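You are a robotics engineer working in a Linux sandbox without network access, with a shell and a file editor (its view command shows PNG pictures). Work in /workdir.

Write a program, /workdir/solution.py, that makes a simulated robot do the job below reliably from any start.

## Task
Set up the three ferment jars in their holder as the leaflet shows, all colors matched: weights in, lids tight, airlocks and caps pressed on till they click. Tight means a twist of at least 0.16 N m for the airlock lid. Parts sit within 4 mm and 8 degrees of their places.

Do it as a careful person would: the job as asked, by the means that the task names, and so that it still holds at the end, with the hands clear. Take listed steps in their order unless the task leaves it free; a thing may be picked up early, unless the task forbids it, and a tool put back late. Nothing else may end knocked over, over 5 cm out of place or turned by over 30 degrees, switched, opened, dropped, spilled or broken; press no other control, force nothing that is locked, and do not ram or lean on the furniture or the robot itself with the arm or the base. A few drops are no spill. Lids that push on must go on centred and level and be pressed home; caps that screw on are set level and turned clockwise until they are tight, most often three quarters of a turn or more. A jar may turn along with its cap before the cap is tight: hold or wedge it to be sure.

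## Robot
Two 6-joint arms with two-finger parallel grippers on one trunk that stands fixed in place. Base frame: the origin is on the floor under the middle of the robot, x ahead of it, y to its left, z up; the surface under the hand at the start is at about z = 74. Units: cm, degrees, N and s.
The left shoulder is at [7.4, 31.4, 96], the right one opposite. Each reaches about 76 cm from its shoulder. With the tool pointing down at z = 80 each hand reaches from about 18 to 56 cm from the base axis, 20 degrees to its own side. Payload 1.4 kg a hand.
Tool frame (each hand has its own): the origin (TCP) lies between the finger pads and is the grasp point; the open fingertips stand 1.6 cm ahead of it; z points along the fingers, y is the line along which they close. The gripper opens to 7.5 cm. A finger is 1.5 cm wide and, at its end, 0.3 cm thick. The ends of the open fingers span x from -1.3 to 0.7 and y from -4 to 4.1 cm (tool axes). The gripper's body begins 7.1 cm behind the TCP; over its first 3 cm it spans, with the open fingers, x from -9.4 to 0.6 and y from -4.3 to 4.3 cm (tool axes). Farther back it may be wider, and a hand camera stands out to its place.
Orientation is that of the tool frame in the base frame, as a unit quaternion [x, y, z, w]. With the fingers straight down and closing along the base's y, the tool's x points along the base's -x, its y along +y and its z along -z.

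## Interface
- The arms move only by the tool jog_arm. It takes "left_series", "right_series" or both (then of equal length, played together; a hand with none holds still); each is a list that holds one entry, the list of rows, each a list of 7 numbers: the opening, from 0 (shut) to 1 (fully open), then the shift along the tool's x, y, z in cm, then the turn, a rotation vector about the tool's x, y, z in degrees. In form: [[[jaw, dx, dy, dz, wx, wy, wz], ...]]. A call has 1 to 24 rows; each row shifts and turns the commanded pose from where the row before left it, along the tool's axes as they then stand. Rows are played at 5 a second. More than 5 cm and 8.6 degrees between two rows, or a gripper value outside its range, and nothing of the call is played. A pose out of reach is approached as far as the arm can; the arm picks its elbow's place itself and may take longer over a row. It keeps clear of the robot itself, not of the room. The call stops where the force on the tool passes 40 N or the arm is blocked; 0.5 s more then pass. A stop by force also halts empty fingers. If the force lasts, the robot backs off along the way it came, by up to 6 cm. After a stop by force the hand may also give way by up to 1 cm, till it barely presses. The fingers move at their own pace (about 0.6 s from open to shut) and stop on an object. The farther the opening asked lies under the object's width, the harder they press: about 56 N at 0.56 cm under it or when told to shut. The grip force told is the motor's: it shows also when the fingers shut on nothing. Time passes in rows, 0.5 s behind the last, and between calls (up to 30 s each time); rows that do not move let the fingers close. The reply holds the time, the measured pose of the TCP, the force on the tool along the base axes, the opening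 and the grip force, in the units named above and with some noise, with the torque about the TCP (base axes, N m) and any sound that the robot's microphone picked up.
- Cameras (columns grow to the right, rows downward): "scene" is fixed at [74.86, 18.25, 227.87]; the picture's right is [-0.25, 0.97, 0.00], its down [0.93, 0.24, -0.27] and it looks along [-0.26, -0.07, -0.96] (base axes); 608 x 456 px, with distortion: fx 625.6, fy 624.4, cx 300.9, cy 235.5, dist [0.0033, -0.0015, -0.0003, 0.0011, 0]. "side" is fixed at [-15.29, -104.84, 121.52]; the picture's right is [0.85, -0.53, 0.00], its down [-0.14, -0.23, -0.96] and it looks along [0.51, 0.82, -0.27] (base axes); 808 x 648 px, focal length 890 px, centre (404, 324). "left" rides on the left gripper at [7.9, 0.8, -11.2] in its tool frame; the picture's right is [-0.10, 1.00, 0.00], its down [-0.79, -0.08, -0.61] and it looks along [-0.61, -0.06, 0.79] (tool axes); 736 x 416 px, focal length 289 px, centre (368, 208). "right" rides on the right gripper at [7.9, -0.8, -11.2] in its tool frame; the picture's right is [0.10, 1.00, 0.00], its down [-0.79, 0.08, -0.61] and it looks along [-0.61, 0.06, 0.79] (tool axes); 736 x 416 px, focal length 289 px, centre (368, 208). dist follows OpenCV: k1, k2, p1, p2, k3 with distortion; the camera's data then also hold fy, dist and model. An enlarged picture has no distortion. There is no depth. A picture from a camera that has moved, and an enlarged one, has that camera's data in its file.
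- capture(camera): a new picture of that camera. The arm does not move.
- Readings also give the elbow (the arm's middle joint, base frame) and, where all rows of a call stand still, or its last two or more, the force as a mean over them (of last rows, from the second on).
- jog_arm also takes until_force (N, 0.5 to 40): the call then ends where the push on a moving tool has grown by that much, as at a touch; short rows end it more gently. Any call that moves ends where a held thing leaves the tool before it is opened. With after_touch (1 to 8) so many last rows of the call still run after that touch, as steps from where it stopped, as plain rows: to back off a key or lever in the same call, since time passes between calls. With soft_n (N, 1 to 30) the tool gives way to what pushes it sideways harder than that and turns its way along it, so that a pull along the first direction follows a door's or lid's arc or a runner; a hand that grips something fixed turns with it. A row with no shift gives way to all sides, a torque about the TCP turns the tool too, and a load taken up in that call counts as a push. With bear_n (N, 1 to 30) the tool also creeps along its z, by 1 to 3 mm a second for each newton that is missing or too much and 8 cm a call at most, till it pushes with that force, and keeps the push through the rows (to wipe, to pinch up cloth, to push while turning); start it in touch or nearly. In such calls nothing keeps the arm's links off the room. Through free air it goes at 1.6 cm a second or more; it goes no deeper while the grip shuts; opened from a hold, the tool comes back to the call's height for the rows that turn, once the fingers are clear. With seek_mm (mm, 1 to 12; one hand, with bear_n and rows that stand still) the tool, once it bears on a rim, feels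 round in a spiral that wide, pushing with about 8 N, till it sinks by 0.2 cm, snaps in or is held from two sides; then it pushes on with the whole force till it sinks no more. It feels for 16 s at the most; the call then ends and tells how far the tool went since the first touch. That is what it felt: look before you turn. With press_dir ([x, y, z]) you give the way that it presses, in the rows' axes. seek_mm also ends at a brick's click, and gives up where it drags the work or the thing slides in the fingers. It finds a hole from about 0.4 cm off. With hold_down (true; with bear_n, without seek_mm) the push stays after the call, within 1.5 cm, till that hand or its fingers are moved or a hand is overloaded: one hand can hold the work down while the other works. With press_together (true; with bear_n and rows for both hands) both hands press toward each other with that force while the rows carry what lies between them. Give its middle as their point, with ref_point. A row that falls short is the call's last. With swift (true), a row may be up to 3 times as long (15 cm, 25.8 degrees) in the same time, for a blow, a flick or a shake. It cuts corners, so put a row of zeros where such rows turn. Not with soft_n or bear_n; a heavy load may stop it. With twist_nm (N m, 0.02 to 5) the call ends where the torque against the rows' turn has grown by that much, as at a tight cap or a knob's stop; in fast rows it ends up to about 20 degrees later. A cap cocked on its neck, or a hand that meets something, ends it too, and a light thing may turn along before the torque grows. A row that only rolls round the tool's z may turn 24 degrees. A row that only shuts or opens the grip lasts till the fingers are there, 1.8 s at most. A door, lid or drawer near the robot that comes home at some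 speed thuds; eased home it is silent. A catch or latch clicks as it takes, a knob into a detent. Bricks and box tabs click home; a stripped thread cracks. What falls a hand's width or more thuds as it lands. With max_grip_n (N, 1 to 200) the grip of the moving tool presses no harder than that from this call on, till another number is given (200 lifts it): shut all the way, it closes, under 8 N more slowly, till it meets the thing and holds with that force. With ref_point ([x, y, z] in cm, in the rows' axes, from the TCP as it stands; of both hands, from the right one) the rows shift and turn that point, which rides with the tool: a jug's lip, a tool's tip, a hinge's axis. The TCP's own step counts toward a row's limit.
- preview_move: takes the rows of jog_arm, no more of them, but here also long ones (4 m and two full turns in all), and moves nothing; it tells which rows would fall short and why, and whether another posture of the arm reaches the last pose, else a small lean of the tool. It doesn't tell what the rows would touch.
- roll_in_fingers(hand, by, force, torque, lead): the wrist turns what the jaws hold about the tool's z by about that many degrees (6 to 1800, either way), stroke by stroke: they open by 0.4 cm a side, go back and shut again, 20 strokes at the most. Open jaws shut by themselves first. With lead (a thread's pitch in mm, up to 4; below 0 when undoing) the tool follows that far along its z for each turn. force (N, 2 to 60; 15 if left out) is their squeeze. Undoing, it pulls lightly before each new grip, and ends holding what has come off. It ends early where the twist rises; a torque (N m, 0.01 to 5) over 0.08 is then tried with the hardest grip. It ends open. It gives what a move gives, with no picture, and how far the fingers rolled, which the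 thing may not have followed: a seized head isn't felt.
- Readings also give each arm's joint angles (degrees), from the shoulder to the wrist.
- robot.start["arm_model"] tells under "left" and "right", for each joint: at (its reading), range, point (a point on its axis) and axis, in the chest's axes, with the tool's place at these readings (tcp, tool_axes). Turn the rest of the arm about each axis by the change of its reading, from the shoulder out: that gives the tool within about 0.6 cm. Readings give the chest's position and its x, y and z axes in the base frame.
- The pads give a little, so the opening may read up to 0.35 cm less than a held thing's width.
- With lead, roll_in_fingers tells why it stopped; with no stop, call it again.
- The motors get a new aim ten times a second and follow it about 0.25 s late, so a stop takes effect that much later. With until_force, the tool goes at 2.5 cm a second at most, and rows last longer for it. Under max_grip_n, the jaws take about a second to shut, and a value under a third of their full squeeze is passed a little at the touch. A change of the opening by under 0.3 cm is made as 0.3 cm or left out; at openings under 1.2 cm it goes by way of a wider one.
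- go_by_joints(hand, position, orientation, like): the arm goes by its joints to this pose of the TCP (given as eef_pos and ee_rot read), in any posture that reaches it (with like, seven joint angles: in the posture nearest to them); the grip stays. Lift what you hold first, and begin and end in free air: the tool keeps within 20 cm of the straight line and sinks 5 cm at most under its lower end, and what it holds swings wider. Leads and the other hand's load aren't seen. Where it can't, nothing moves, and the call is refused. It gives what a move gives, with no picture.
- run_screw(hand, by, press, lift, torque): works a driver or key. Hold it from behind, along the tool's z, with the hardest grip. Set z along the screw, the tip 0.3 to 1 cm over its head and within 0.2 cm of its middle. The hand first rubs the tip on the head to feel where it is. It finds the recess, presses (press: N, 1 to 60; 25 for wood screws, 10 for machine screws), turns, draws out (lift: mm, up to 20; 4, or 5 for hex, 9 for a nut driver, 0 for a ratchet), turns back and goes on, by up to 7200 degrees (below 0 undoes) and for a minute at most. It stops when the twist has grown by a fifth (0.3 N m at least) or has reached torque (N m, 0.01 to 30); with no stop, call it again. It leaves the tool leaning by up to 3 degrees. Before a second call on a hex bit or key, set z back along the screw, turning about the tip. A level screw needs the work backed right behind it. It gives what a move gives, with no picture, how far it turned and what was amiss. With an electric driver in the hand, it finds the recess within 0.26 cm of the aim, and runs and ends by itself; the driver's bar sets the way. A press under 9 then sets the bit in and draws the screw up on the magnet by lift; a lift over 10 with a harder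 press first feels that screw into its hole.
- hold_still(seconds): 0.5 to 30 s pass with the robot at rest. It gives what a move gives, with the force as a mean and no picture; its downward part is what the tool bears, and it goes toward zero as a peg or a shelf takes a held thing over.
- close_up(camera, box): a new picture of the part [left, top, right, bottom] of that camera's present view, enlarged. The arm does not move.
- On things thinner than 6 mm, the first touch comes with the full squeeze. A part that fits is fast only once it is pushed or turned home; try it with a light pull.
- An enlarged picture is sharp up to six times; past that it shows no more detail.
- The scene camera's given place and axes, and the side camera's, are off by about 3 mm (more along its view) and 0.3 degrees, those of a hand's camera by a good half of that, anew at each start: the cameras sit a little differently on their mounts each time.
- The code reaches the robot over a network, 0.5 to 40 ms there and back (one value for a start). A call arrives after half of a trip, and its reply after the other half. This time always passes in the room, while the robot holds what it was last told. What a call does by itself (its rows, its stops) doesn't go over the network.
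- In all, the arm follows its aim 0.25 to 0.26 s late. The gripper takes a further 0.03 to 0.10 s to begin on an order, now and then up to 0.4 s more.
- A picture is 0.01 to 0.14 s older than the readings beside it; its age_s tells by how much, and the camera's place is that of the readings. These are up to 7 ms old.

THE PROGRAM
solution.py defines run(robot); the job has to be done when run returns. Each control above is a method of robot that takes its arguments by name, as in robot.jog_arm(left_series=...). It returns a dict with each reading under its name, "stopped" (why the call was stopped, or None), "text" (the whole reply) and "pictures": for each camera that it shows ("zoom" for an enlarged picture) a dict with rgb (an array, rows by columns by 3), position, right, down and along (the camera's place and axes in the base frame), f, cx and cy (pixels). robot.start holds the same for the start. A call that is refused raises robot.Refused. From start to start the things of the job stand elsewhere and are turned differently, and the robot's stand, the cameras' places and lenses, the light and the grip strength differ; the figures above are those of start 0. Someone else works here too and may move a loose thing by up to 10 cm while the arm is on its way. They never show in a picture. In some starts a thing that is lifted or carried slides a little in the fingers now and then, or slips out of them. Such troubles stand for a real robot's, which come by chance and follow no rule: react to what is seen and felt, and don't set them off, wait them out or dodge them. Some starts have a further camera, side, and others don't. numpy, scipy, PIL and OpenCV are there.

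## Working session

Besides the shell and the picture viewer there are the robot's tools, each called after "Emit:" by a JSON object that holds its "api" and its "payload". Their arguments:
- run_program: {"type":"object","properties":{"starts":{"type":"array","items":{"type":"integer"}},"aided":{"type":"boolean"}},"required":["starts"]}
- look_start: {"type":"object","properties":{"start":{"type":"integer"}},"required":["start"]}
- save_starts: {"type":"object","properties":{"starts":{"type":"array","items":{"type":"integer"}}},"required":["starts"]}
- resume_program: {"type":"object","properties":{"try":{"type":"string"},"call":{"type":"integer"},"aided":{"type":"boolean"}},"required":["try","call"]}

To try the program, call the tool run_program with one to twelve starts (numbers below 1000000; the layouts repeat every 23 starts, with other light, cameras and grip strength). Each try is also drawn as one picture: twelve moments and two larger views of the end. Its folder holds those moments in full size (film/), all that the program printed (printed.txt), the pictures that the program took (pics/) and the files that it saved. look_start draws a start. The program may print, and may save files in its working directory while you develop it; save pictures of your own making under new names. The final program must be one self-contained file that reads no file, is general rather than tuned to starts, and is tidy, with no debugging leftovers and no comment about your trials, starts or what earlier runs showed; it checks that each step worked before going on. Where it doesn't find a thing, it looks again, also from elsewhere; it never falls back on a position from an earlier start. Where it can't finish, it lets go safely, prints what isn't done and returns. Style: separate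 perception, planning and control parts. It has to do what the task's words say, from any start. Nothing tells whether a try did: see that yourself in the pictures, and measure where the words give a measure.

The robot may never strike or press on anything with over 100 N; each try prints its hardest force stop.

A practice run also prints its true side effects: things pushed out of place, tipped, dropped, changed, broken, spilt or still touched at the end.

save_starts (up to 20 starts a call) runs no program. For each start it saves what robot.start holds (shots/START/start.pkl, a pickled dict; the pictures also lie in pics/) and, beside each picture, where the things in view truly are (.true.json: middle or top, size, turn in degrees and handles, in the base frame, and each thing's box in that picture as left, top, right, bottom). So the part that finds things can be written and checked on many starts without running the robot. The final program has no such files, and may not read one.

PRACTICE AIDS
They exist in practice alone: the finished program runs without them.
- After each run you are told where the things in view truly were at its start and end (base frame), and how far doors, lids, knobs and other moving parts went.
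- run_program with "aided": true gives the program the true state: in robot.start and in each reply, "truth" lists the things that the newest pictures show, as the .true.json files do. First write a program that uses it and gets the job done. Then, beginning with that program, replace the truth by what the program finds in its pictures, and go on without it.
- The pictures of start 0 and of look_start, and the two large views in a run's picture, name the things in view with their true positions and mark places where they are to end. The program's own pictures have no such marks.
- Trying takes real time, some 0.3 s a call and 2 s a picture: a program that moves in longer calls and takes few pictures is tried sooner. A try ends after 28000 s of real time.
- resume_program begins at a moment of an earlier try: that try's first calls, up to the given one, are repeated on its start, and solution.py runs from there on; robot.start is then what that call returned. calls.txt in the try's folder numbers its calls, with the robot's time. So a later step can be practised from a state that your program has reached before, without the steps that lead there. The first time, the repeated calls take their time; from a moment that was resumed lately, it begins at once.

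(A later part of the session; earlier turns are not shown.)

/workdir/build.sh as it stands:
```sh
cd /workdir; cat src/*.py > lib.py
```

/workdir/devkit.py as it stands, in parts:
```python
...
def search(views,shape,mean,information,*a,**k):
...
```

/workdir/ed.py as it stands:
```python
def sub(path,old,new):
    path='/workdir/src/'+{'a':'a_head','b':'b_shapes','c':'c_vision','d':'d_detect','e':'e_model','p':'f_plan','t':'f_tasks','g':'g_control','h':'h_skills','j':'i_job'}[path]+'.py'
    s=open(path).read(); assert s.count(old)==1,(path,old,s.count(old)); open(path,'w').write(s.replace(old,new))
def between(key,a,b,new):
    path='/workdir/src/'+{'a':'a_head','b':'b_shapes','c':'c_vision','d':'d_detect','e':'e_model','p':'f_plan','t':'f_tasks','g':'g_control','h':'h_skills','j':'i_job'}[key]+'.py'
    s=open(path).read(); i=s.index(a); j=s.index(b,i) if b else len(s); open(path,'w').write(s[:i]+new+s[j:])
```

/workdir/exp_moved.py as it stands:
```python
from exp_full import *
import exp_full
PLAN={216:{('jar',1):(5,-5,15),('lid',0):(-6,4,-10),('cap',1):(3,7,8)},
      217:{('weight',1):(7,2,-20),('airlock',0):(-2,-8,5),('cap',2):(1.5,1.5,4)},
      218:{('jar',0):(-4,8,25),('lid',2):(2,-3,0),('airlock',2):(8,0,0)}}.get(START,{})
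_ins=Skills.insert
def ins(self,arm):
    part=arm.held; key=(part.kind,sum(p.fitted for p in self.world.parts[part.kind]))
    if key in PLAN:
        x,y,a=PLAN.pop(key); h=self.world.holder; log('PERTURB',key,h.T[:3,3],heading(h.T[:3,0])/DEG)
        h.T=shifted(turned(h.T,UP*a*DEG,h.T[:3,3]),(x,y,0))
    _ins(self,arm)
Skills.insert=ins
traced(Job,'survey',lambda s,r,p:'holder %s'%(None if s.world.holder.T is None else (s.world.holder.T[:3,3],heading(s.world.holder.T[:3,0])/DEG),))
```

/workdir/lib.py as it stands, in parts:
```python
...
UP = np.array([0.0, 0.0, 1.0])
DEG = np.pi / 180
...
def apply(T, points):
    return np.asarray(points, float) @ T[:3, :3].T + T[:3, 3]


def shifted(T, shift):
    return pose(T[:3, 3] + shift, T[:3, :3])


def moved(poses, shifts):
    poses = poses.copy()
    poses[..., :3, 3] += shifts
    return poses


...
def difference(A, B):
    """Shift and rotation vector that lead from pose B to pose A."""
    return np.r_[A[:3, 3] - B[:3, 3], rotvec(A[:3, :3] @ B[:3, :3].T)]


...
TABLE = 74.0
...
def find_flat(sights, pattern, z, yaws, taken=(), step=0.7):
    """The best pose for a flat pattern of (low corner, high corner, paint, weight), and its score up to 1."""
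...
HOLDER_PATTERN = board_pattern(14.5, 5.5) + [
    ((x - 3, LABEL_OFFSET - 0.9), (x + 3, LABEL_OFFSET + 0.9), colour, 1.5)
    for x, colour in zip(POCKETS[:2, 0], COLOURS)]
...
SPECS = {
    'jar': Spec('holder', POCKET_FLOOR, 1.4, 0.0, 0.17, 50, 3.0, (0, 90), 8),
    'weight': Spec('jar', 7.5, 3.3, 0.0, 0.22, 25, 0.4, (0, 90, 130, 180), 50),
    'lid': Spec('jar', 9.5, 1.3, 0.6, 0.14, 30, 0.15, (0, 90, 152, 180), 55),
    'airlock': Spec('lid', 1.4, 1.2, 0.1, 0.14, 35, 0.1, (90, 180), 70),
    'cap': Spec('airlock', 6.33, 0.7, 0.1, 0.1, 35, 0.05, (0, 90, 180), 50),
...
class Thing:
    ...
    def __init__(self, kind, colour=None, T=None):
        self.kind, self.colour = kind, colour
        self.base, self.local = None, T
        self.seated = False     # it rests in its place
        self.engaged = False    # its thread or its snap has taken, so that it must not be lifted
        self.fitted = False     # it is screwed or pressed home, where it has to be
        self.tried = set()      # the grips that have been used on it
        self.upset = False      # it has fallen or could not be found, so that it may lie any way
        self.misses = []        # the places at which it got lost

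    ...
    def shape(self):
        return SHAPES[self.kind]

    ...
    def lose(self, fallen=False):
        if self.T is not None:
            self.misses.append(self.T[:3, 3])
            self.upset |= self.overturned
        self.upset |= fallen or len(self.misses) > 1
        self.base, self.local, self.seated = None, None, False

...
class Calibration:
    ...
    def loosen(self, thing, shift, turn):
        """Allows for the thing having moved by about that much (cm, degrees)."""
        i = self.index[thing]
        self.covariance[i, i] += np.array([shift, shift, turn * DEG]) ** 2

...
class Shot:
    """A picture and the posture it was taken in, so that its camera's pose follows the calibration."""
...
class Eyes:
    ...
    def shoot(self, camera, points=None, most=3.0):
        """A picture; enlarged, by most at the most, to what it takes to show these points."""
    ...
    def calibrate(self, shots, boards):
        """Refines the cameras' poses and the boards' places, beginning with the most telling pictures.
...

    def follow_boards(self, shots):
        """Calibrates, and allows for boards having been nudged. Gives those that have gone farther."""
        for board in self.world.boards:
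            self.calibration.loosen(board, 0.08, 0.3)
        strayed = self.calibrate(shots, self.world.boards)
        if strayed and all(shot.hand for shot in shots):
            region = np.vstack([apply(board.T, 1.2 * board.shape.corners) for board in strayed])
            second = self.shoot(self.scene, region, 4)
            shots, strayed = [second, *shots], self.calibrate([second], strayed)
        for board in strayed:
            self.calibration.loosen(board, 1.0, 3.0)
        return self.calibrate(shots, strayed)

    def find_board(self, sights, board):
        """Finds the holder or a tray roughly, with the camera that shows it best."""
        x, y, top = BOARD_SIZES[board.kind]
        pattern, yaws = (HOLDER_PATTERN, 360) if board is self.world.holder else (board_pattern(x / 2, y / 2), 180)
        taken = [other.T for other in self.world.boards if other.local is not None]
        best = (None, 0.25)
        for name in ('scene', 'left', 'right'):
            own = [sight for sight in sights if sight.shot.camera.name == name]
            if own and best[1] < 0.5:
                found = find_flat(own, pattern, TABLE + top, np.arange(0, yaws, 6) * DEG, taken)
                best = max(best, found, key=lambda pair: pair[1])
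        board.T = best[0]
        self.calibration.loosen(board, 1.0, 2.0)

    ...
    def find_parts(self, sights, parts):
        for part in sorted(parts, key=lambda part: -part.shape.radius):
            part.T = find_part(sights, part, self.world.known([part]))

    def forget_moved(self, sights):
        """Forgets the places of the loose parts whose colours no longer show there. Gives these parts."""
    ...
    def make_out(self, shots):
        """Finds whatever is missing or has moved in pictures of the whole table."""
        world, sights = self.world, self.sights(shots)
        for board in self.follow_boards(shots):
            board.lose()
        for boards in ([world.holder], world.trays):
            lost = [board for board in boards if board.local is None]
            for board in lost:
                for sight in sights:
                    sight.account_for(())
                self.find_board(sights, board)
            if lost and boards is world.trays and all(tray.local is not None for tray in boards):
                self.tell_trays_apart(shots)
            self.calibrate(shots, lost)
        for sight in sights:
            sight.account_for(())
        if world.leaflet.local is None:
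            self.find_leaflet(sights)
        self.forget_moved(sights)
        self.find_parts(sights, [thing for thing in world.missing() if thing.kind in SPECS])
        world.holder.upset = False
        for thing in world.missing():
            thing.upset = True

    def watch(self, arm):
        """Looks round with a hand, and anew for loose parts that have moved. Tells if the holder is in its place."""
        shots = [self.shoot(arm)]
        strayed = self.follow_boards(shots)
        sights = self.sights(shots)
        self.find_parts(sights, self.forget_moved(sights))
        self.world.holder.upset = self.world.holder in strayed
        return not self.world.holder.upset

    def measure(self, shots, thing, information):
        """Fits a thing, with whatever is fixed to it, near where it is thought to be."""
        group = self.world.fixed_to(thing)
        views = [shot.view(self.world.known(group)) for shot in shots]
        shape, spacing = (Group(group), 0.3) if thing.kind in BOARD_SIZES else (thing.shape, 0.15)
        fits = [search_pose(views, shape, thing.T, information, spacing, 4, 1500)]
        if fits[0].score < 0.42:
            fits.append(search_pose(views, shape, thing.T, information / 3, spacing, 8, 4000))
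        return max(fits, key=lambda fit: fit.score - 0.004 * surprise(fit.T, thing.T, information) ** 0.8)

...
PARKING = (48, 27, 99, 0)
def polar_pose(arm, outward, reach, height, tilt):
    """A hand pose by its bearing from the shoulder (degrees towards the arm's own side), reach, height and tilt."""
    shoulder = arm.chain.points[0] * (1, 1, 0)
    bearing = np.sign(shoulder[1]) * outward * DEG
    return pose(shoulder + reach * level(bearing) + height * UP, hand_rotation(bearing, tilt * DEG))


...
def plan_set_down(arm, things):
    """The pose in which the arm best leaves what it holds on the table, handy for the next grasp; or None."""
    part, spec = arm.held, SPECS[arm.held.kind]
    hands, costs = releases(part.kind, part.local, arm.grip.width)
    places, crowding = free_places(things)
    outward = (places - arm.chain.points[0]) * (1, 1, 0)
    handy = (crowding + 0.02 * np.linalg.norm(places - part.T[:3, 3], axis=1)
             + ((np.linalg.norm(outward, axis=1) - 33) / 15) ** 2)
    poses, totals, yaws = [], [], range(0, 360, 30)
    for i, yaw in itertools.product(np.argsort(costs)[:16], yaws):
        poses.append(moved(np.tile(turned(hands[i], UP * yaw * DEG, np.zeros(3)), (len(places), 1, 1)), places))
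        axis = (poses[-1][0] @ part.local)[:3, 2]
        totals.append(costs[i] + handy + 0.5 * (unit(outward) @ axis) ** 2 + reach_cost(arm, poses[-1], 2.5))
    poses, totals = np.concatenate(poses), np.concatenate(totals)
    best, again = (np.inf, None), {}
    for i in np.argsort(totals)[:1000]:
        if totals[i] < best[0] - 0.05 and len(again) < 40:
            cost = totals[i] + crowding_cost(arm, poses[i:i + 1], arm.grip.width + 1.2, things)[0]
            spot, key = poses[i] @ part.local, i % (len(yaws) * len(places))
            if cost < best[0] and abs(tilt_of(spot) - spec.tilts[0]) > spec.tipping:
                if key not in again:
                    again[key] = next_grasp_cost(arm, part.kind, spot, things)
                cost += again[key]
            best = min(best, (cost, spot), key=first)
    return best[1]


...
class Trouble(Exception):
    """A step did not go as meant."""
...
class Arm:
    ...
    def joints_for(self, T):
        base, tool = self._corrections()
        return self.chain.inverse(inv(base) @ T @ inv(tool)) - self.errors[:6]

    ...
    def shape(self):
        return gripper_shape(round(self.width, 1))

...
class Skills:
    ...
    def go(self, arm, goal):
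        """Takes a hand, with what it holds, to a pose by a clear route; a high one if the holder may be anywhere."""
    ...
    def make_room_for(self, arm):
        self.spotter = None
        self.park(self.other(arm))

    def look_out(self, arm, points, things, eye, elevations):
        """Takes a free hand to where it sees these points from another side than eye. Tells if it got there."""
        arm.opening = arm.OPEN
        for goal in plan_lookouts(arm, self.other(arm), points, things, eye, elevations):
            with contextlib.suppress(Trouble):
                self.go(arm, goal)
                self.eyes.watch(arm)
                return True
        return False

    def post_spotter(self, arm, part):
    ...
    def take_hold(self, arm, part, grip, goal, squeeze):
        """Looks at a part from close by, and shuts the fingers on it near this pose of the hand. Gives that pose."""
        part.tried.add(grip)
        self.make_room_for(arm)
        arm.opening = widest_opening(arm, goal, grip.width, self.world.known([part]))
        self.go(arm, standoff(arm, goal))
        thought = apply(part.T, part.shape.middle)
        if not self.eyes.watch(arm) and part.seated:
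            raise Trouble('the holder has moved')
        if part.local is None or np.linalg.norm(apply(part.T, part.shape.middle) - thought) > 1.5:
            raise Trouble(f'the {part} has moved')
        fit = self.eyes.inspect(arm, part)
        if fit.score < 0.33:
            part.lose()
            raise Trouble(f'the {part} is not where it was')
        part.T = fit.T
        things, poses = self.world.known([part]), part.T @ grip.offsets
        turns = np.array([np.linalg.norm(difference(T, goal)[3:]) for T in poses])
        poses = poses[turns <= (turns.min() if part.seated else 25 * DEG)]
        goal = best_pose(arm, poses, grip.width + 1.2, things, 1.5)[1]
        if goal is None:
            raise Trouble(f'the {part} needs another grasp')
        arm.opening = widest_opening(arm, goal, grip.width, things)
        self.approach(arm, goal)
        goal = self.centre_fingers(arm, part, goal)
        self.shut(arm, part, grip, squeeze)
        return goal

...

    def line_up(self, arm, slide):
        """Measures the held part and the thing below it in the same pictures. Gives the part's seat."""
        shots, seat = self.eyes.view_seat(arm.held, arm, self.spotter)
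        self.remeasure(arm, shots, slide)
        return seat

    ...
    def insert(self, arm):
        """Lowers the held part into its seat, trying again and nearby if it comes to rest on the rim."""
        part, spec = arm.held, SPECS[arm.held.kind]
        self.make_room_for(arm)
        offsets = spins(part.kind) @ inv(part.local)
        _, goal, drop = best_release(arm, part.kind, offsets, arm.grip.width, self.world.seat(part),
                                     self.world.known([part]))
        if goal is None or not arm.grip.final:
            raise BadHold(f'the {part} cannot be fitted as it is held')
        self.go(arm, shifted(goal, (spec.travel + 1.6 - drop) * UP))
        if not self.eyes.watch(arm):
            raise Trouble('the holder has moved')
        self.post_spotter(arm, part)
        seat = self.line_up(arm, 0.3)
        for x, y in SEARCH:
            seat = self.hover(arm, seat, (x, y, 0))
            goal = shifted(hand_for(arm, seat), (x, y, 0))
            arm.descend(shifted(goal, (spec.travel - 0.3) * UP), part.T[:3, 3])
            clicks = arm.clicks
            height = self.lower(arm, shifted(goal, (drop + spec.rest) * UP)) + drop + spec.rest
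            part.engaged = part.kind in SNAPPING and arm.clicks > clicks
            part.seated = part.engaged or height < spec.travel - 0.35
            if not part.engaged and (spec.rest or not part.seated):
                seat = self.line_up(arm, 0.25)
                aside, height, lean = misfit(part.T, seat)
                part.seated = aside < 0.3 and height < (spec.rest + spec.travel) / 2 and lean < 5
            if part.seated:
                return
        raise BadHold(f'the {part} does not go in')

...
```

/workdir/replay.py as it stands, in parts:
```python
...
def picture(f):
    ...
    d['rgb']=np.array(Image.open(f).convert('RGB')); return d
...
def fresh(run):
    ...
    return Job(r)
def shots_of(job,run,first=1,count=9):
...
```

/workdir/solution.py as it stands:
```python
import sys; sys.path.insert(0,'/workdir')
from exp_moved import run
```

```bash
cd /workdir; cp lib.py solution.py; for s in 216 217 218; do echo == $s; grep -n "PERTURB\|PRINT\|survey\|SURVEY" runs/038_start$s/dev.txt | cut -c1-200; done; n=$(grep -n "PERTURB ('lid'" runs/038_start216/dev.txt | cut -d: -f1); sed -n "$n,+110p" runs/038_start216/dev.txt | cut -c1-150 | grep -v tray
```

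```text
== 216
1:[0 0s] SURVEY missing ['holder', 'parts tray', 'jar tray', 'leaflet']
2:[27 30s]    survey holder (array([54.82, 17.44, 74.  ]), np.float64(13.576732412397854))
36:[88 131s] PERTURB ('jar', 1) [54.99 17.5  74.  ] 14.17889014253212
43:[91 136s] PRINT purple jar: the holder has moved
44:[92 140s] SURVEY missing []
89:[108 160s]    survey holder (array([54.84, 17.46, 74.  ]), np.float64(13.626836119933063))
237:[321 446s] PERTURB ('lid', 0) [54.85 17.48 74.  ] 13.938572321130549
244:[324 452s] PRINT orange lid: the holder has moved
245:[325 457s] SURVEY missing []
272:[340 476s]    survey holder (array([49.23, 24.16, 74.  ]), np.float64(5.701765890996644))
279:[343 487s] PRINT orange lid: the holder has moved
280:[344 492s] SURVEY missing []
307:[359 511s]    survey holder (array([49.44, 24.78, 74.  ]), np.float64(7.553199184349913))
314:[362 522s] PRINT orange lid: the holder has moved
326:[373 544s] SURVEY missing []
367:[400 579s]    survey holder (array([48.64, 26.66, 74.  ]), np.float64(11.835008902529735))
392:[429 672s] PRINT orange lid: the holder has moved
393:[430 681s] SURVEY missing []
436:[445 700s]    survey holder (array([54.86, 17.46, 74.  ]), np.float64(13.795163918789472))
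437:[445 700s] PRINT orange lid: the orange lid cannot be fitted as it is held
440:[447 731s] PRINT orange lid: the orange lid cannot be fitted as it is held
441:[450 735s] SURVEY missing ['orange lid']
484:[477 766s]    survey holder (array([54.86, 17.45, 74.  ]), np.float64(13.79802066360362))
695:[866 1441s] PRINT purple airlock: the fingers stay 1.0 cm from their place on the purple airlock
701:[888 1463s] PRINT purple airlock: the fingers stay 1.1 cm from their place on the purple airlock
817:[1055 1715s] PERTURB ('cap', 1) [55.03 17.54 74.  ] 13.415933039977462
824:[1059 1724s] PRINT purple cap: the holder has moved
825:[1060 1732s] SURVEY missing []
872:[1075 1752s]    survey holder (array([54.91, 17.51, 74.  ]), np.float64(13.299941440128515))
955:[1216 1897s] PRINT purple cap: the purple cap does not go in
1025:[1310 2028s] PRINT All three jars are set up.
== 217
1:[0 0s] SURVEY missing ['holder', 'parts tray', 'jar tray', 'leaflet']
2:[29 34s]    survey holder (array([42.  , -0.19, 74.  ]), np.float64(94.3786733406308))
131:[206 303s] PERTURB ('weight', 1) [42.29 -0.25 74.  ] 94.26388765219343
139:[210 310s] PRINT weight: the holder has moved
140:[211 314s] SURVEY missing []
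193:[227 335s]    survey holder (array([41.7 , -0.29, 74.  ]), np.float64(94.44160006532131))
437:[598 971s] PERTURB ('airlock', 0) [41.82 -0.29 74.  ] 94.39558526333117
530:[714 1167s] PRINT green airlock: the left arm was held up
531:[720 1174s] SURVEY missing []
568:[747 1207s]    survey holder (array([ 43.34, -11.91,  74.  ]), np.float64(93.68172148560257))
582:[770 1261s] PRINT green airlock: the fingers stay 1.2 cm from their place on the green airlock
583:[770 1261s] SURVEY missing []
622:[797 1293s]    survey holder (array([ 43.42, -13.63,  74.  ]), np.float64(93.6318735992674))
798:[968 1508s] PRINT green airlock: the green airlock does not go in
810:[982 1545s] SURVEY missing []
849:[1009 1579s]    survey holder (array([ 43.45, -13.75,  74.  ]), np.float64(93.77871108899801))
867:[1034 1654s] PRINT green airlock: the left arm was held up
868:[1040 1661s] SURVEY missing []
907:[1067 1694s]    survey holder (array([ 43.48, -13.8 ,  74.  ]), np.float64(93.83160880506165))
1084:[1244 1904s] PRINT green airlock: the green airlock does not go in
1095:[1258 1937s] SURVEY missing []
1134:[1285 1971s]    survey holder (array([ 43.45, -13.74,  74.  ]), np.float64(93.65209926646324))
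1154:[1311 2021s] PRINT green airlock: the holder has moved
1155:[1312 2035s] SURVEY missing []
1180:[1328 2057s]    survey holder (array([ 43.46, -13.78,  74.  ]), np.float64(93.72846361047178))
1187:[1332 2078s] PRINT green airlock: the holder has moved
1188:[1333 2089s] SURVEY missing []
1215:[1349 2111s]    survey holder (array([ 43.46, -13.76,  74.  ]), np.float64(93.67339301670881))
1222:[1353 2132s] PRINT green airlock: the holder has moved
1233:[1365 2166s] SURVEY missing []
1272:[1392 2199s]    survey holder (array([ 43.45, -13.73,  74.  ]), np.float64(93.56583876118566))
1442:[1573 2419s] PRINT green airlock: the green airlock does not show in its place
1443:[1573 2419s] SURVEY missing ['green airlock']
1482:[1603 2471s]    survey holder (array([ 43.52, -13.92,  74.  ]), np.float64(94.128585288622))
1504:[1633 2548s] PRINT green airlock: the holder has moved
1505:[1634 2557s] SURVEY missing []
1528:[1649 2574s]    survey holder (array([ 43.51, -13.8 ,  74.  ]), np.float64(93.96565181597524))
1535:[1652 2586s] PRINT green airlock: the holder has moved
1536:[1653 2593s] SURVEY missing []
1559:[1668 2610s]    survey holder (array([ 43.52, -13.82,  74.  ]), np.float64(93.98814708500726))
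1560:[1668 2610s] PRINT Giving up the green airlock could not be fitted
1571:[1683 2650s] PRINT Not done: green airlock, green cap, purple cap, orange cap.
== 218
1:[0 0s] SURVEY missing ['holder', 'parts tray', 'jar tray', 'leaflet']
2:[29 33s]    survey holder (array([46.14, 13.29, 74.  ]), np.float64(11.088215768868592))
9:[43 78s] PERTURB ('jar', 0) [46.14 13.29 74.  ] 11.088215768868592
17:[47 84s] PRINT orange jar: the holder has moved
18:[48 87s] SURVEY missing []
67:[63 106s]    survey holder (array([46.11, 13.3 , 74.  ]), np.float64(11.113184100630773))
356:[495 748s] PERTURB ('lid', 2) [45.57 13.12 74.  ] 12.132767881495534
478:[666 1042s] PERTURB ('airlock', 2) [45.53 13.3  74.  ] 12.120909454780348
621:[825 1232s] PRINT green airlock: the green airlock does not go in
634:[849 1270s] PRINT green airlock: stopped in row 10 (right hand): the held thing left the tool; the commanded pose is now the measured one
635:[855 1275s] SURVEY missing ['green airlock']
680:[882 1306s]    survey holder (array([55.05, 15.52, 74.  ]), np.float64(12.12771459122404))
825:[1050 1529s] PRINT green airlock: the green airlock is not yet home
831:[1057 1545s] PRINT green airlock: the green airlock is not where it was
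845:[1071 1568s] PRINT green airlock: the green airlock is not where it was
859:[1085 1593s] PRINT green airlock: the green airlock is not where it was
873:[1099 1617s] PRINT green airlock: the green airlock is not where it was
887:[1113 1642s] PRINT green airlock: the green airlock is not where it was
899:[1127 1669s] PRINT green airlock: the green airlock is not where it was
912:[1141 1696s] PRINT green airlock: the green airlock is not where it was
925:[1155 1722s] PRINT green airlock: the green airlock is not where it was
938:[1169 1748s] PRINT green airlock: the green airlock is not where it was
947:[1177 1761s] PRINT Giving up the green airlock could not be fitted
948:[1181 1773s] PRINT Not done: green airlock, green cap, purple cap, orange cap.
[321 446s] PERTURB ('lid', 0) [54.85 17.48 74.  ] 13.938572321130549
[323 452s]    look 162 follow_boards holder x1 score 0.23 len 73 surp 9.9 [ 0.31 -0.32  0.05] [-0.1  0.  -0.9]
[324 452s]    look 163 follow_boards holder x1 score 0.11 len 418 surp 4.6 [-0.09  0.21 -0.01] [0.  0.  0.7]
[324 452s]    look 164 follow_boards holder x1 score 0.16 len 420 surp 14.6 [ 3.12 -1.94 -0.01] [ 0.  -0.  -3.5]
[324 452s]    look 165 follow_boards holder x1 score 0.22 len 90 surp 4.5 [ 1.14 -1.2   0.12] [-0.  -0.   1.1]
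[324 452s]    look 166 follow_boards holder x1 score 0.22 len 90 surp 4.5 [ 1.14 -1.2   0.12] [-0.  -0.   1.1]
[324 452s]    look 167 follow_boards holder x1 score 0.16 len 420 surp 14.6 [ 3.12 -1.94 -0.01] [ 0.  -0.  -3.5]
[324 452s] PRINT orange lid: the holder has moved
[325 457s] SURVEY missing []
[340 476s]    look 169 follow_boards holder x1 score 0.19 len 441 surp 12.0 [ 0.68 -3.27 -0.01] [-0.   0.  -3.1]
[340 476s]    look 172 follow_boards holder x1 score 0.25 len 227 surp 30.3 [ 0.03 -4.65 -0.01] [-0.  -0.   9.3]
[340 476s]    look 174 follow_boards holder x1 score 0.47 len 49 surp 10.7 [0.46 2.9  0.36] [ 0.3 -0.1  1.4]
[340 476s]    look 176 follow_boards holder x1 score 0.19 len 416 surp 8.8 [ 0.47 -2.24 -0.33] [-0.3  0.2  2.7]
[340 476s]    look 178 follow_boards holder x1 score 0.21 len 397 surp 2.0 [ 1.28  0.62 -0.  ] [ 0.  -0.  -0.7]
[340 476s]    look 189 follow_boards holder x1 score 0.48 len 49 surp 10.6 [0.46 2.83 0.36] [ 0.3 -0.1  1.8]
[340 476s]    look 190 follow_boards holder x1 score 0.22 len 394 surp 16.8 [ 1.06 -0.39  0.01] [-0.1 -0.3 -0.9]
[340 476s]    look 191 follow_boards holder x1 score 0.21 len 388 surp 14.7 [ 1.09 -0.27 -0.18] [-0.2 -0.3 -0.4]
[340 476s]    look 192 follow_boards holder x1 score 0.09 len 438 surp 5.6 [ 0.35 -0.11  0.01] [-0.  -0.   1.8]
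[340 476s]    look 193 follow_boards holder x1 score 0.10 len 441 surp 7.9 [-0.75 -0.7  -0.02] [-0.   0.  -0.1]
[340 476s]    survey holder (array([49.23, 24.16, 74.  ]), np.float64(5.701765890996644))
[342 487s]    look 194 follow_boards holder x1 score 0.25 len 69 surp 7.8 [-0.66 -0.76 -0.02] [ 0.  -0.  -0.9]
[343 487s]    look 195 follow_boards holder x1 score 0.10 len 421 surp 3.9 [-0.15 -0.69 -0.  ] [-0.  -0.  -0.2]
[343 487s]    look 196 follow_boards holder x1 score 0.14 len 438 surp 12.1 [ 0.51 -2.31 -0.  ] [-0.  -0.   8.5]
[343 487s]    look 197 follow_boards holder x1 score 0.24 len 103 surp 10.9 [ 1.05 -2.28 -0.05] [ 0.1 -0.2 -6.5]
[343 487s]    look 198 follow_boards holder x1 score 0.24 len 103 surp 10.9 [ 1.05 -2.28 -0.05] [ 0.1 -0.2 -6.5]
[343 487s]    look 199 follow_boards holder x1 score 0.14 len 438 surp 12.1 [ 0.51 -2.31 -0.  ] [-0.  -0.   8.5]
[343 487s] PRINT orange lid: the holder has moved
[344 492s] SURVEY missing []
[359 511s]    look 201 follow_boards holder x1 score 0.14 len 450 surp 15.3 [ 2.15 -2.85  0.  ] [-0.   0.   6.1]
[359 511s]    look 204 follow_boards holder x1 score 0.15 len 402 surp 12.5 [ 0.95 -2.11  0.01] [ 0.  -0.   8.8]
[359 511s]    look 206 follow_boards holder x1 score 0.48 len 38 surp 0.9 [0.23 0.62 0.  ] [0.  0.  2.1]
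[359 511s]    look 208 follow_boards holder x1 score 0.20 len 404 surp 5.0 [ 0.35 -1.39 -0.16] [-0.2  0.   5.2]
[359 511s]    look 210 follow_boards holder x1 score 0.19 len 392 surp 4.9 [ 1.14 -1.33 -0.07] [-0.1 -0.1  4. ]
[359 511s]    look 221 follow_boards holder x1 score 0.47 len 37 surp 0.8 [0.22 0.64 0.01] [0.  0.  1.9]
[359 511s]    look 222 follow_boards holder x1 score 0.18 len 385 surp 8.6 [-0.78 -0.89 -0.26] [-0.3 -0.   0.6]
[359 511s]    look 223 follow_boards holder x1 score 0.18 len 395 surp 6.9 [ 0.14 -0.41 -0.22] [-0.3  0.1 -1.7]
[359 511s]    look 224 follow_boards holder x1 score 0.09 len 441 surp 11.1 [-0.22  0.3  -0.  ] [-0.   0.  -3.9]
[359 511s]    look 225 follow_boards holder x1 score 0.09 len 441 surp 10.7 [-0.26  0.28  0.  ] [-0.   0.  -3.8]
[359 511s]    survey holder (array([49.44, 24.78, 74.  ]), np.float64(7.553199184349913))
[361 522s]    look 226 follow_boards holder x1 score 0.17 len 69 surp 9.4 [-0.69 -1.14  0.02] [-0.   0.1 -0.5]
[362 522s]    look 227 follow_boards holder x1 score 0.09 len 427 surp 12.9 [-0.56 -1.14  0.  ] [-0.  -0.  -1.7]
[362 522s]    look 228 follow_boards holder x1 score 0.14 len 403 surp 15.7 [ 3.78 -1.1   0.01] [0.  0.  3.9]
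[362 522s]    look 229 follow_boards holder x1 score 0.23 len 64 surp 4.4 [-1.05 -1.97 -0.  ] [-0.  0.  2.]
[362 522s]    look 230 follow_boards holder x1 score 0.23 len 64 surp 4.4 [-1.05 -1.97 -0.  ] [-0.  0.  2.]
[362 522s]    look 231 follow_boards holder x1 score 0.14 len 403 surp 15.7 [ 3.78 -1.1   0.01] [0.  0.  3.9]
[362 522s] PRINT orange lid: the holder has moved
[363 528s] SETDOWN [39.45 10.25 74.62]
[365 534s]    look 232 follow_boards holder x1 score 0.16 len 164 surp 16.9 [2.51 0.64 0.38] [ 0.3 -0.2 -0.7]
[366 534s]    look 233 follow_boards holder x1 score 0.13 len 258 surp 8.5 [ 2.6  -1.53  0.01] [ 0.  -0.   0.2]
[366 534s]    look 234 follow_boards holder x1 score 0.25 len 212 surp 18.7 [ 0.   -5.19  0.01] [ -0.    0.  -10.7]
[366 534s]    look 235 follow_boards holder x1 score 0.25 len 185 surp 24.1 [4.18 3.74 0.29] [ 0.3 -0.  -7.1]
[366 534s]    look 236 follow_boards holder x1 score 0.25 len 185 surp 24.1 [4.18 3.74 0.29] [ 0.3 -0.  -7.1]
[366 534s]    look 237 follow_boards holder x1 score 0.25 len 212 surp 18.7 [ 0.   -5.19  0.01] [ -0.    0.  -10.7]
[367 534s]    look 238 measure_held lid x1 score 0.63 len 20 surp 8.6 [-0.23 -0.08 -0.79] [ 1.6  0.5 -0.4]
[369 541s]    lower h=0.22 lateral [ 0.46 -0.6 ] F [-3.8, 1.5, 5.2]
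[373 544s]    look 239 inspect lid x1 score 0.25 len 24 surp 1.5 [ 0.36 -0.06 -0.06] [ 3.1 -0.4 -0.5]
[373 544s]    look 240 inspect lid x1 score 0.45 len 33 surp 23.4 [-0.01 -0.23  0.09] [ 18.1 -27.6   0.2]
[373 544s] SURVEY missing []
[400 579s]    look 242 follow_boards holder x1 score 0.15 len 437 surp 12.3 [ 2.14 -3.23  0.01] [ 0.   0.  10.3]
[400 579s]    look 245 follow_boards holder x1 score 0.13 len 445 surp 2.8 [ 1.33 -1.58 -0.01] [-0.   0.   3.7]
[400 579s]    look 247 follow_boards holder x1 score 0.25 len 250 surp 16.3 [ 2.46 -5.13  0.12] [-0.2 -0.1 -1.6]
[400 579s]    look 249 follow_boards holder x1 score 0.22 len 228 surp 19.0 [ 2.65 -4.61 -0.1 ] [-0.   0.1  9.9]
[400 579s]    look 252 follow_boards holder x1 score 0.23 len 246 surp 16.3 [-0.08 -5.05  0.07] [-0.  -0.  -8.5]
[400 579s]    look 254 follow_boards holder x1 score 0.53 len 14 surp 3.4 [-0.9   2.4   0.12] [ 0.1 -0.   1.4]
[400 579s]    look 256 follow_boards holder x1 score 0.23 len 406 surp 21.3 [ 5.48 -3.47 -0.05] [-0.   0.2  3.2]
[400 579s]    look 258 follow_boards holder x1 score 0.22 len 376 surp 11.5 [ 2.56 -3.95 -0.01] [-0.  -0.1  4.4]
```

```bash
cd /workdir && for k in "217 airlock" "218 airlock" "218 lid"; do set -- $k; n=$(grep -n "PERTURB ('$2'" runs/038_start$1/dev.txt | cut -d: -f1); echo == $k; sed -n "$n,+22p" runs/038_start$1/dev.txt | cut -c1-130 | grep -v tray; done; echo; sed -n 636,680p runs/038_start218/dev.txt | grep holder | cut -c1-110; python - <<'E'
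import re,glob,numpy as np
rows=[]
for f in glob.glob('/workdir/runs/03[3-8]_start*/dev.txt'):
    if f.split('/')[-2] in('038_start216','038_start217','038_start218'): continue
    for l in open(f):
        m=re.search(r'follow_boards holder x1 score ([\d.]+) len (\d+) surp ([\d.]+)',l)
        if m: rows.append([float(x) for x in m.groups()])
r=np.array(rows); mer=r[:,0]-.004*r[:,2]; print(len(r))
for lo,hi in((0,35),(35,60),(60,100),(100,150),(150,250),(250,1000)):
    s=(r[:,1]>=lo)&(r[:,1]<hi); print(lo,hi,s.sum(),np.percentile(mer[s],[0,1,5,25,50,90]).round(2) if s.any() else '')
E
```

```text
== 217 airlock
[598 971s] PERTURB ('airlock', 0) [41.82 -0.29 74.  ] 94.39558526333117
[601 981s]    look 282 follow_boards holder x1 score 0.14 len 164 surp 10.7 [0.42 0.37 0.11] [ 0.2 -0.3 -0.6]
[602 981s]    look 284 follow_boards holder x1 score 0.12 len 378 surp 5.5 [ 0.31  0.19 -0.  ] [ 0.   0.  -0.1]
[602 981s]    look 285 follow_boards holder x1 score 0.47 len 383 surp 12.4 [ 2.56 -1.55 -0.03] [-0.   0.  -5.2]
[602 981s]    look 286 follow_boards holder x1 score 0.56 len 103 surp 14.6 [ 2.45 -1.67  0.01] [ 0.1  0.3 -5.3]
[602 981s]    look 287 follow_boards holder x1 score 0.47 len 383 surp 12.4 [ 2.56 -1.55 -0.03] [-0.   0.  -5.2]
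[602 981s]    look 288 follow_boards holder x1 score 0.55 len 104 surp 4.4 [-0.1  -0.14  0.  ] [ 0.1  0.3 -0.1]
[606 995s]    look 289 follow_boards holder x1 score 0.43 len 228 surp 10.0 [ 0.38 -0.05 -0.02] [-0.2 -0.4 -0.3]
[606 995s]    post_spotter left
[607 995s]    look 291 view_seat lid x1 score 0.49 len 12 surp 0.6 [-0.12 -0.01  0.02] [-0.1  0.2  0. ]
[608 995s]    look 292 view_seat lid x1 score 0.61 len 19 surp 0.6 [-0.03 -0.13 -0.1 ] [ 0.2  0.1 -0. ]
[608 995s]    look 293 measure_held airlock x2 score 0.52 len 38 surp 1.0 [ 0.    0.08 -0.19] [-2.3 -0.6 -0. ]
[608 995s]    line_up est [-2.63  1.74  2.48] lean 2.3 TRUE [-2.6   1.8   2.58] tilt 2/0
[612 1001s]    look 294 view_seat lid x1 score 0.47 len 6 surp 0.7 [-0.12  0.07  0.  ] [-0.1  0.1  0. ]
[613 1001s]    look 295 view_seat lid x1 score 0.55 len 19 surp 0.7 [-0.03 -0.13 -0.11] [ 0.1  0.1 -0. ]
[613 1001s]    look 296 measure_held airlock x2 score 0.54 len 38 surp 1.2 [ 0.01 -0.01 -0.07] [ 1.3  0.3 -0. ]
[613 1001s]    line_up est [-0.05 -0.07  1.54] lean 1.5 TRUE [-0.1   0.    1.68] tilt 1/0
[618 1006s]    lower h=-0.17 lateral [ 0.05 -0.01] F [0.1, -1.8, 4.3]
[619 1006s]    look 297 view_seat lid x1 score 0.42 len 4 surp 1.6 [-0.2  -0.08 -0.01] [-0.  0. -0.]
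[620 1006s]    look 298 view_seat lid x1 score 0.54 len 16 surp 0.7 [-0.05 -0.12 -0.12] [ 0.1  0.1 -0. ]
[620 1006s]    look 299 measure_held airlock x2 score 0.53 len 30 surp 0.0 [-0.01 -0.01  0.02] [0.2 0.2 0. ]
== 218 airlock
[666 1042s] PERTURB ('airlock', 2) [45.53 13.3  74.  ] 12.120909454780348
[669 1049s]    look 298 follow_boards holder x1 score 0.11 len 85 surp 11.7 [-0.13  0.59  0.  ] [0.  0.  0.3]
[670 1049s]    look 299 follow_boards holder x1 score 0.16 len 447 surp 3.1 [ 0.06 -0.25  0.01] [-0.  -0.  -0.1]
[670 1049s]    look 300 follow_boards holder x1 score 0.40 len 451 surp 8.6 [1.41 2.   0.03] [-0.1  0.  -0.3]
[670 1049s]    look 301 follow_boards holder x1 score 0.28 len 106 surp 7.6 [ 1.35  2.2  -0.07] [-0.1 -0.  -1.3]
[670 1049s]    look 302 follow_boards holder x1 score 0.40 len 451 surp 8.6 [1.41 2.   0.03] [-0.1  0.  -0.3]
[670 1049s]    look 303 follow_boards holder x1 score 0.26 len 103 surp 3.5 [-0.12  0.17 -0.05] [-0.1  0.1  0.2]
[673 1061s]    look 304 follow_boards holder x1 score 0.44 len 230 surp 1.0 [ 0.04 -0.13 -0.03] [-0.   0.1 -0.1]
[673 1061s]    post_spotter left
[674 1061s]    look 305 view_seat lid x1 score 0.51 len 17 surp 3.5 [-0.17  0.24 -0.02] [-0.4 -0.2 -0. ]
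[675 1061s]    look 306 view_seat lid x1 score 0.53 len 21 surp 0.4 [ 0.06 -0.09 -0.04] [-0.2  0.1  0. ]
[675 1061s]    look 307 measure_held airlock x2 score 0.44 len 25 surp 1.0 [0.05 0.01 0.  ] [ 2.9 -1.8  0. ]
[675 1061s]    line_up est [-0.84 -2.79  2.82] lean 3.1 TRUE [-0.9  -2.8   2.98] tilt 2/1
[678 1066s]    look 308 view_seat lid x1 score 0.19 len 16 surp 0.1 [-0.   -0.04  0.  ] [-0.1 -0.1 -0. ]
[678 1066s]    look 309 view_seat lid x1 score 0.22 len 16 surp 1.3 [-0.18  0.24 -0.08] [-0.   0.5  0. ]
[679 1066s]    look 310 view_seat lid x1 score 0.26 len 18 surp 11.8 [ 0.76  0.78 -0.31] [0.1 0.1 0.1]
[679 1066s]    look 311 view_seat lid x1 score 0.32 len 22 surp 7.3 [1.35 0.07 0.52] [-0.  -0.1  0.2]
[679 1066s]    look 312 measure_held airlock x2 score 0.37 len 28 surp 0.2 [0.05 0.03 0.01] [-0.1 -0.   0. ]
[679 1066s]    look 313 measure_held airlock x2 score 0.37 len 23 surp 0.9 [-0.09 -0.07 -0.05] [-2.   2.1 -0. ]
[679 1066s]    line_up est [-0.16  0.07  1.8 ] lean 1.1 TRUE [ 0.   -2.3   1.48] tilt 6/14
[685 1074s]    lower h=0.83 lateral [0.42 0.33] F [-2.4, -1.7, 3.7]
[686 1074s]    look 314 view_seat lid x1 score 0.17 len 16 surp 6.7 [-0.08 -0.12 -0.29] [-0.4 -0.1  0. ]
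[686 1074s]    look 315 view_seat lid x1 score 0.22 len 17 surp 4.2 [-0.44  0.36 -0.12] [ 0.  -0.3 -0. ]
== 218 lid
[495 748s] PERTURB ('lid', 2) [45.57 13.12 74.  ] 12.132767881495534
[497 754s]    look 228 follow_boards holder x1 score 0.13 len 202 surp 4.7 [0.22 0.22 0.08] [ 0.2 -0.1  0.3]
[498 754s]    look 230 follow_boards holder x1 score 0.12 len 348 surp 11.6 [-0.44 -0.15 -0.01] [-0.   0.2 -0.1]
[498 754s]    look 231 follow_boards holder x1 score 0.63 len 371 surp 14.0 [-2.02  3.18  0.01] [ 0.   0.  -0.1]
[498 754s]    look 232 follow_boards holder x1 score 0.53 len 200 surp 15.4 [-2.03  3.08 -0.13] [ 0.1  0.2 -0.2]
[498 754s]    look 233 follow_boards holder x1 score 0.63 len 371 surp 14.0 [-2.02  3.18  0.01] [ 0.   0.  -0.1]
[498 754s]    look 234 follow_boards holder x1 score 0.53 len 200 surp 3.4 [-0.02 -0.09 -0.13] [ 0.1  0.2 -0.1]
[501 765s]    look 235 follow_boards holder x1 score 0.60 len 207 surp 4.7 [-0.12 -0.2  -0.05] [-0.1  0.3  0.1]
[501 765s]    post_spotter left
[502 765s]    look 236 view_seat jar x1 score 0.56 len 60 surp 1.1 [0.05 0.13 0.06] [ 0.2 -0.2 -0.2]
[503 765s]    look 237 view_seat jar x1 score 0.66 len 54 surp 1.8 [-0.   -0.41 -0.09] [-0.   0.1 -0.2]
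[503 765s]    look 238 measure_held lid x2 score 0.45 len 34 surp 0.1 [ 0.02 -0.04  0.03] [-0.1  0.5  0. ]
[503 765s]    line_up est [ 1.86 -3.08  2.8 ] lean 1.0 TRUE [ 1.8 -3.1  2.9] tilt 1/0
[508 772s]    look 239 view_seat jar x1 score 0.57 len 55 surp 1.8 [-0.02  0.14  0.07] [ 0.6 -0.3  0.2]
[509 772s]    look 240 view_seat jar x1 score 0.66 len 50 surp 1.3 [-0.02 -0.31 -0.02] [-0.2  0.1 -0. ]
[509 772s]    look 241 measure_held lid x2 score 0.47 len 35 surp 1.7 [-0.07 -0.08  0.09] [-0.7  0.5  0. ]
[509 772s]    line_up est [-0.03 -0.04  1.84] lean 1.7 TRUE [ 0.  -0.1  1.9] tilt 0/0
[514 777s]    lower h=-0.01 lateral [ 0.01 -0.04] F [2.5, 3.0, 2.2]
[515 777s]    look 242 view_seat jar x1 score 0.57 len 51 surp 3.2 [0.01 0.15 0.11] [ 1.  -0.2  0.3]
[516 777s]    look 243 view_seat jar x1 score 0.72 len 46 surp 0.8 [ 0.01 -0.3   0.  ] [-0.1  0.1  0.1]
[516 777s]    look 244 measure_held lid x2 score 0.44 len 35 surp 0.6 [ 0.02 -0.05 -0.03] [ 1.   0.5 -0. ]
[516 777s]    line_up est [ 0.01 -0.05  0.54] lean 0.6 TRUE [0.  0.  0.6] tilt 0/0

[882 1306s]    look 420 follow_boards holder x1 score 0.67 len 120 surp 0.4 [0. 0. 0.] [ 0.   0.  -0.2]
[882 1306s]    look 422 follow_boards holder x1 score 0.43 len 462 surp 0.8 [-0.02  0.11  0.  ] [ 0.  -0.   0.
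[882 1306s]    look 425 follow_boards holder x1 score 0.43 len 462 surp 0.5 [-0.02  0.09  0.01] [ 0.  -0.   0.
[882 1306s]    look 427 follow_boards holder x1 score 0.33 len 310 surp 5.0 [ 0.11  0.01 -0.19] [0.3 0.2 0.3]
[882 1306s]    look 429 follow_boards holder x1 score 0.52 len 175 surp 4.1 [-0.06  0.13 -0.16] [0.3 0.3 0.2]
[882 1306s]    look 432 follow_boards holder x1 score 0.41 len 311 surp 6.1 [ 0.13  0.01 -0.16] [0.1 0.2 0.4]
[882 1306s]    look 434 follow_boards holder x1 score 0.21 len 229 surp 0.3 [-0.02 -0.03 -0.  ] [ 0.   0.1 -0.
[882 1306s]    look 436 follow_boards holder x1 score 0.39 len 452 surp 15.7 [ 0.06  0.34 -0.36] [-0.3  0.3  0
[882 1306s]    look 439 follow_boards holder x1 score 0.45 len 342 surp 9.9 [ 0.11  0.32 -0.17] [-0.1  0.2  0.
[882 1306s]    look 443 follow_boards holder x1 score 0.43 len 462 surp 0.9 [-0.02  0.11  0.  ] [ 0.  -0.   0.
[882 1306s]    look 446 follow_boards holder x1 score 0.43 len 462 surp 0.2 [0.   0.01 0.01] [-0. -0. -0.]
[882 1306s]    look 450 follow_boards holder x1 score 0.66 len 120 surp 0.2 [-0.   -0.03  0.  ] [-0.  0. -0.]
[882 1306s]    look 453 follow_boards holder x1 score 0.44 len 342 surp 9.5 [ 0.09  0.19 -0.12] [-0.   0.2 -0.
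[882 1306s]    look 454 follow_boards holder x1 score 0.52 len 174 surp 2.9 [-0.06  0.01 -0.12] [0.2 0.2 0.1]
[882 1306s]    look 457 follow_boards holder x1 score 0.40 len 311 surp 9.3 [ 0.12 -0.11 -0.14] [-0.   0.1  0.
[882 1306s]    look 461 follow_boards holder x1 score 0.38 len 452 surp 12.2 [ 0.    0.17 -0.3 ] [-0.2  0.2  0
[882 1306s]    look 462 follow_boards holder x1 score 0.33 len 310 surp 4.6 [ 0.03 -0.07 -0.13] [0.1 0.2 0.1]
[882 1306s]    look 463 follow_boards holder x1 score 0.21 len 228 surp 0.7 [-0.02 -0.04 -0.04] [-0.   0.1 -0.
[882 1306s]    survey holder (array([55.05, 15.52, 74.  ]), np.float64(12.12771459122404))
319
0 35 0 
35 60 32 [0.36 0.38 0.46 0.68 0.74 0.81]
60 100 39 [0.43 0.43 0.47 0.65 0.71 0.8 ]
100 150 69 [0.42 0.45 0.54 0.73 0.75 0.83]
150 250 163 [0.48 0.5  0.56 0.66 0.7  0.75]
250 1000 16 [0.5  0.51 0.54 0.56 0.58 0.62]
```

```bash
cd /workdir && python - <<'E'
import sys; sys.path.insert(0,'/workdir')
from ed import sub, between
between('e','    def follow_boards(self, shots):','    def find_board(','''    def follow_boards(self, shots):
        """Calibrates, and allows for the trays having been nudged. Gives the boards that have to be found anew.

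        The holder is always among these if it has strayed, since the edges of one pocket also fit the next.
        """
        for board in self.world.boards:
            self.calibration.loosen(board, 0.08, 0.3)
        strayed = self.calibrate(shots, self.world.boards)
        if strayed and all(shot.hand for shot in shots):
            region = np.vstack([apply(board.T, 1.2 * board.shape.corners) for board in strayed])
            second = self.shoot(self.scene, region, 4)
            shots, strayed = [second, *shots], self.calibrate([second], strayed)
        trays = [board for board in strayed if board in self.world.trays]
        for tray in trays:
            self.calibration.loosen(tray, 1.0, 3.0)
        return [board for board in strayed if board not in trays] + self.calibrate(shots, trays)

''')
sub('e',"""        for board in self.follow_boards(shots):
            board.lose()
""","""        if world.holder.upset:
            world.holder.lose()
        for board in self.follow_boards(shots):
            board.lose()
""")
between('e','    def watch(self, arm):','    def measure(self, shots','''    def watch(self, arm):
        """Looks round with a hand, and anew for loose parts that have moved. Notes if the holder has moved."""
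        shots = [self.shoot(arm)]
        self.world.holder.upset |= self.world.holder in self.follow_boards(shots)
        sights = self.sights(shots)
        self.find_parts(sights, self.forget_moved(sights))

''')
sub('e',"# it has fallen or could not be found, so that it may lie any way","# it has fallen, strayed or could not be found, so that it may lie any way")
sub('h',"""        if not self.eyes.watch(arm) and part.seated:
            raise Trouble('the holder has moved')
""","""        self.eyes.watch(arm)
        if part.seated:
            self.check_holder()
""")
sub('h',"""        self.go(arm, shifted(goal, (spec.travel + 1.6 - drop) * UP))
        if not self.eyes.watch(arm):
            raise Trouble('the holder has moved')
""","""        self.go(arm, shifted(goal, (spec.travel + 1.6 - drop) * UP))
        self.eyes.watch(arm)
        self.check_holder()
""")
sub('h',"""        part, spec = arm.held, SPECS[arm.held.kind]
        self.make_room_for(arm)
        offsets""","""        part, spec = arm.held, SPECS[arm.held.kind]
        self.check_holder()
        self.make_room_for(arm)
        offsets""")
sub('h',"""    def line_up(self, arm, slide):""","""    def check_holder(self):
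        if self.world.holder.upset:
            raise Trouble('the holder has moved')

    def line_up(self, arm, slide):""")
E
sh build.sh; cp lib.py solution.py; python tmp/unused.py
python -c "
from PIL import Image; import glob
for f in glob.glob('runs/037_start212/film/*')[:2]: print(f,Image.open(f).size)"
cat > tmp/refind.py <<'E'
import sys; sys.path.insert(0,'/workdir')
from replay import *
for d in sys.argv[1:]:
    run=os.path.basename(d)
    try: job=fresh(run); w=job.world; eyes=job.eyes; shots=shots_of(job,run)
    except Exception as e: print(run,'skip',e); continue
    sights=eyes.sights(shots); eyes.find_board(sights,w.holder); eyes.calibrate(shots[:3],[w.holder]); T0=w.holder.T
    last=sorted(glob.glob(d+'/film/*.png'))[-1]
    p=picture(d+'/pics/000_scene.png'); p['rgb']=np.array(Image.open(last).convert('RGB').resize((608,456)))
    for a in job.arms: a.q=a.joints_for(polar_pose(a,*PARKING))
    s=Shot(eyes.scene,p,job.arms); g=dict(eyes.gains); eyes.gains={}; ss=eyes.sights([s])
    T,score=find_flat(ss,HOLDER_PATTERN,TABLE+1.8,np.arange(0,360,6)*DEG)
    e=difference(T,T0); print(run,'score %.2f off %.1f cm %.0f deg'%(score,np.linalg.norm(e[:2]),e[5]/DEG),flush=True)
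E
export OMP_NUM_THREADS=1 OPENBLAS_NUM_THREADS=1; (timeout 280 python tmp/refind.py runs/037_start* > tmp/r1.txt 2>&1 & timeout 280 python tmp/refind.py runs/032_start* > tmp/r2.txt 2>&1; wait); cat tmp/r1.txt tmp/r2.txt
```

```text
arg pose_at _
arg sensitivity _
attrs set()
long []
runs/037_start212/film/05_300s.png (640, 400)
runs/037_start212/film/06_486s.png (640, 400)
037_start212 score 0.36 off 0.8 cm -6 deg
037_start213 score 0.49 off 1.4 cm -0 deg
037_start214 score 0.40 off 1.1 cm 5 deg
037_start215 score 0.40 off 2.7 cm -8 deg
037_start216 score 0.24 off 1.0 cm -2 deg
037_start217 score 0.32 off 0.5 cm 1 deg
037_start218 score 0.39 off 0.7 cm 7 deg
037_start219 score 0.40 off 0.4 cm 1 deg
037_start220 score 0.41 off 0.2 cm 5 deg
037_start221 score 0.10 off 0.8 cm 2 deg
037_start222 score 0.33 off 0.8 cm 5 deg
037_start223 score 0.41 off 2.8 cm -1 deg
032_start200 score 0.28 off 0.4 cm 5 deg
032_start201 score 0.34 off 0.5 cm -2 deg
032_start202 score 0.44 off 1.5 cm -2 deg
032_start203 score 0.37 off 1.4 cm -4 deg
032_start204 score 0.43 off 0.1 cm 6 deg
032_start205 score 0.35 off 0.4 cm 8 deg
032_start206 score 0.28 off 1.2 cm 5 deg
032_start207 score 0.39 off 1.8 cm 6 deg
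032_start208 score 0.36 off 3.2 cm -2 deg
032_start209 score 0.37 off 1.0 cm 5 deg
032_start210 score 0.28 off 0.3 cm -3 deg
032_start211 score 0.35 off 1.7 cm -3 deg
```

```bash
cd /workdir && sed -i "s/convert('RGB').resize((608,456))/convert('RGB').resize((608,456),Image.BICUBIC,(53.33,0,586.67,400))/" tmp/refind.py; export OMP_NUM_THREADS=1 OPENBLAS_NUM_THREADS=1; (timeout 280 python tmp/refind.py runs/037_start* runs/033_start* > tmp/r1.txt 2>&1 & timeout 280 python tmp/refind.py runs/032_start* runs/03[01]_start* > tmp/r2.txt 2>&1; wait); paste tmp/r1.txt tmp/r2.txt
```

```text
037_start212 score 0.53 off 0.2 cm 0 deg	032_start200 score 0.46 off 0.5 cm -1 deg
037_start213 score 0.62 off 0.2 cm -0 deg	032_start201 score 0.52 off 0.5 cm -2 deg
037_start214 score 0.53 off 0.2 cm -1 deg	032_start202 score 0.59 off 0.3 cm -2 deg
037_start215 score 0.63 off 0.2 cm -2 deg	032_start203 score 0.47 off 0.3 cm -4 deg
037_start216 score 0.28 off 0.4 cm -2 deg	032_start204 score 0.58 off 0.1 cm 0 deg
037_start217 score 0.47 off 0.2 cm 1 deg	032_start205 score 0.49 off 0.4 cm 2 deg
037_start218 score 0.53 off 0.4 cm 1 deg	032_start206 score 0.44 off 0.4 cm -1 deg
037_start219 score 0.51 off 0.4 cm 1 deg	032_start207 score 0.48 off 0.3 cm -0 deg
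037_start220 score 0.59 off 0.2 cm -1 deg	032_start208 score 0.60 off 0.1 cm -2 deg
037_start221 score 0.24 off 3.6 cm 2 deg	032_start209 score 0.60 off 0.4 cm -1 deg
037_start222 score 0.56 off 0.8 cm -1 deg	032_start210 score 0.48 off 0.4 cm 3 deg
037_start223 score 0.64 off 0.1 cm -1 deg	032_start211 score 0.60 off 0.3 cm -3 deg
033_start172 score 0.31 off 0.1 cm 1 deg	030_start172 score 0.58 off 0.1 cm 1 deg
033_start173 score 0.31 off 0.3 cm 2 deg	030_start173 score 0.59 off 0.3 cm 2 deg
033_start174 score 0.71 off 0.4 cm -1 deg	030_start174 score 0.56 off 0.4 cm -1 deg
	030_start175 score 0.68 off 0.3 cm 2 deg
	030_start176 score 0.60 off 0.5 cm -1 deg
	030_start177 score 0.47 off 0.7 cm -0 deg
	030_start178 score 0.51 off 0.4 cm -2 deg
	030_start179 score 0.57 off 0.4 cm -2 deg
	030_start180 score 0.46 off 0.6 cm 3 deg
	030_start181 score 0.57 off 0.2 cm -0 deg
	030_start182 score 0.48 off 0.3 cm 2 deg
	030_start191 score 0.44 off 0.4 cm -0 deg
	Traceback (most recent call last):
	  File "/workdir/tmp/refind.py", line 13, in <module>
	    e=difference(T,T0); print(run,'score %.2f off %.1f cm %.0f deg'%(score,np.linalg.norm(e[:2]),e[5]/DEG),flush=True)
	  File "/workdir/lib.py", line 74, in difference
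	    return np.r_[A[:3, 3] - B[:3, 3], rotvec(A[:3, :3] @ B[:3, :3].T)]
	                            ~^^^^^^^
	TypeError: 'NoneType' object is not subscriptable
```

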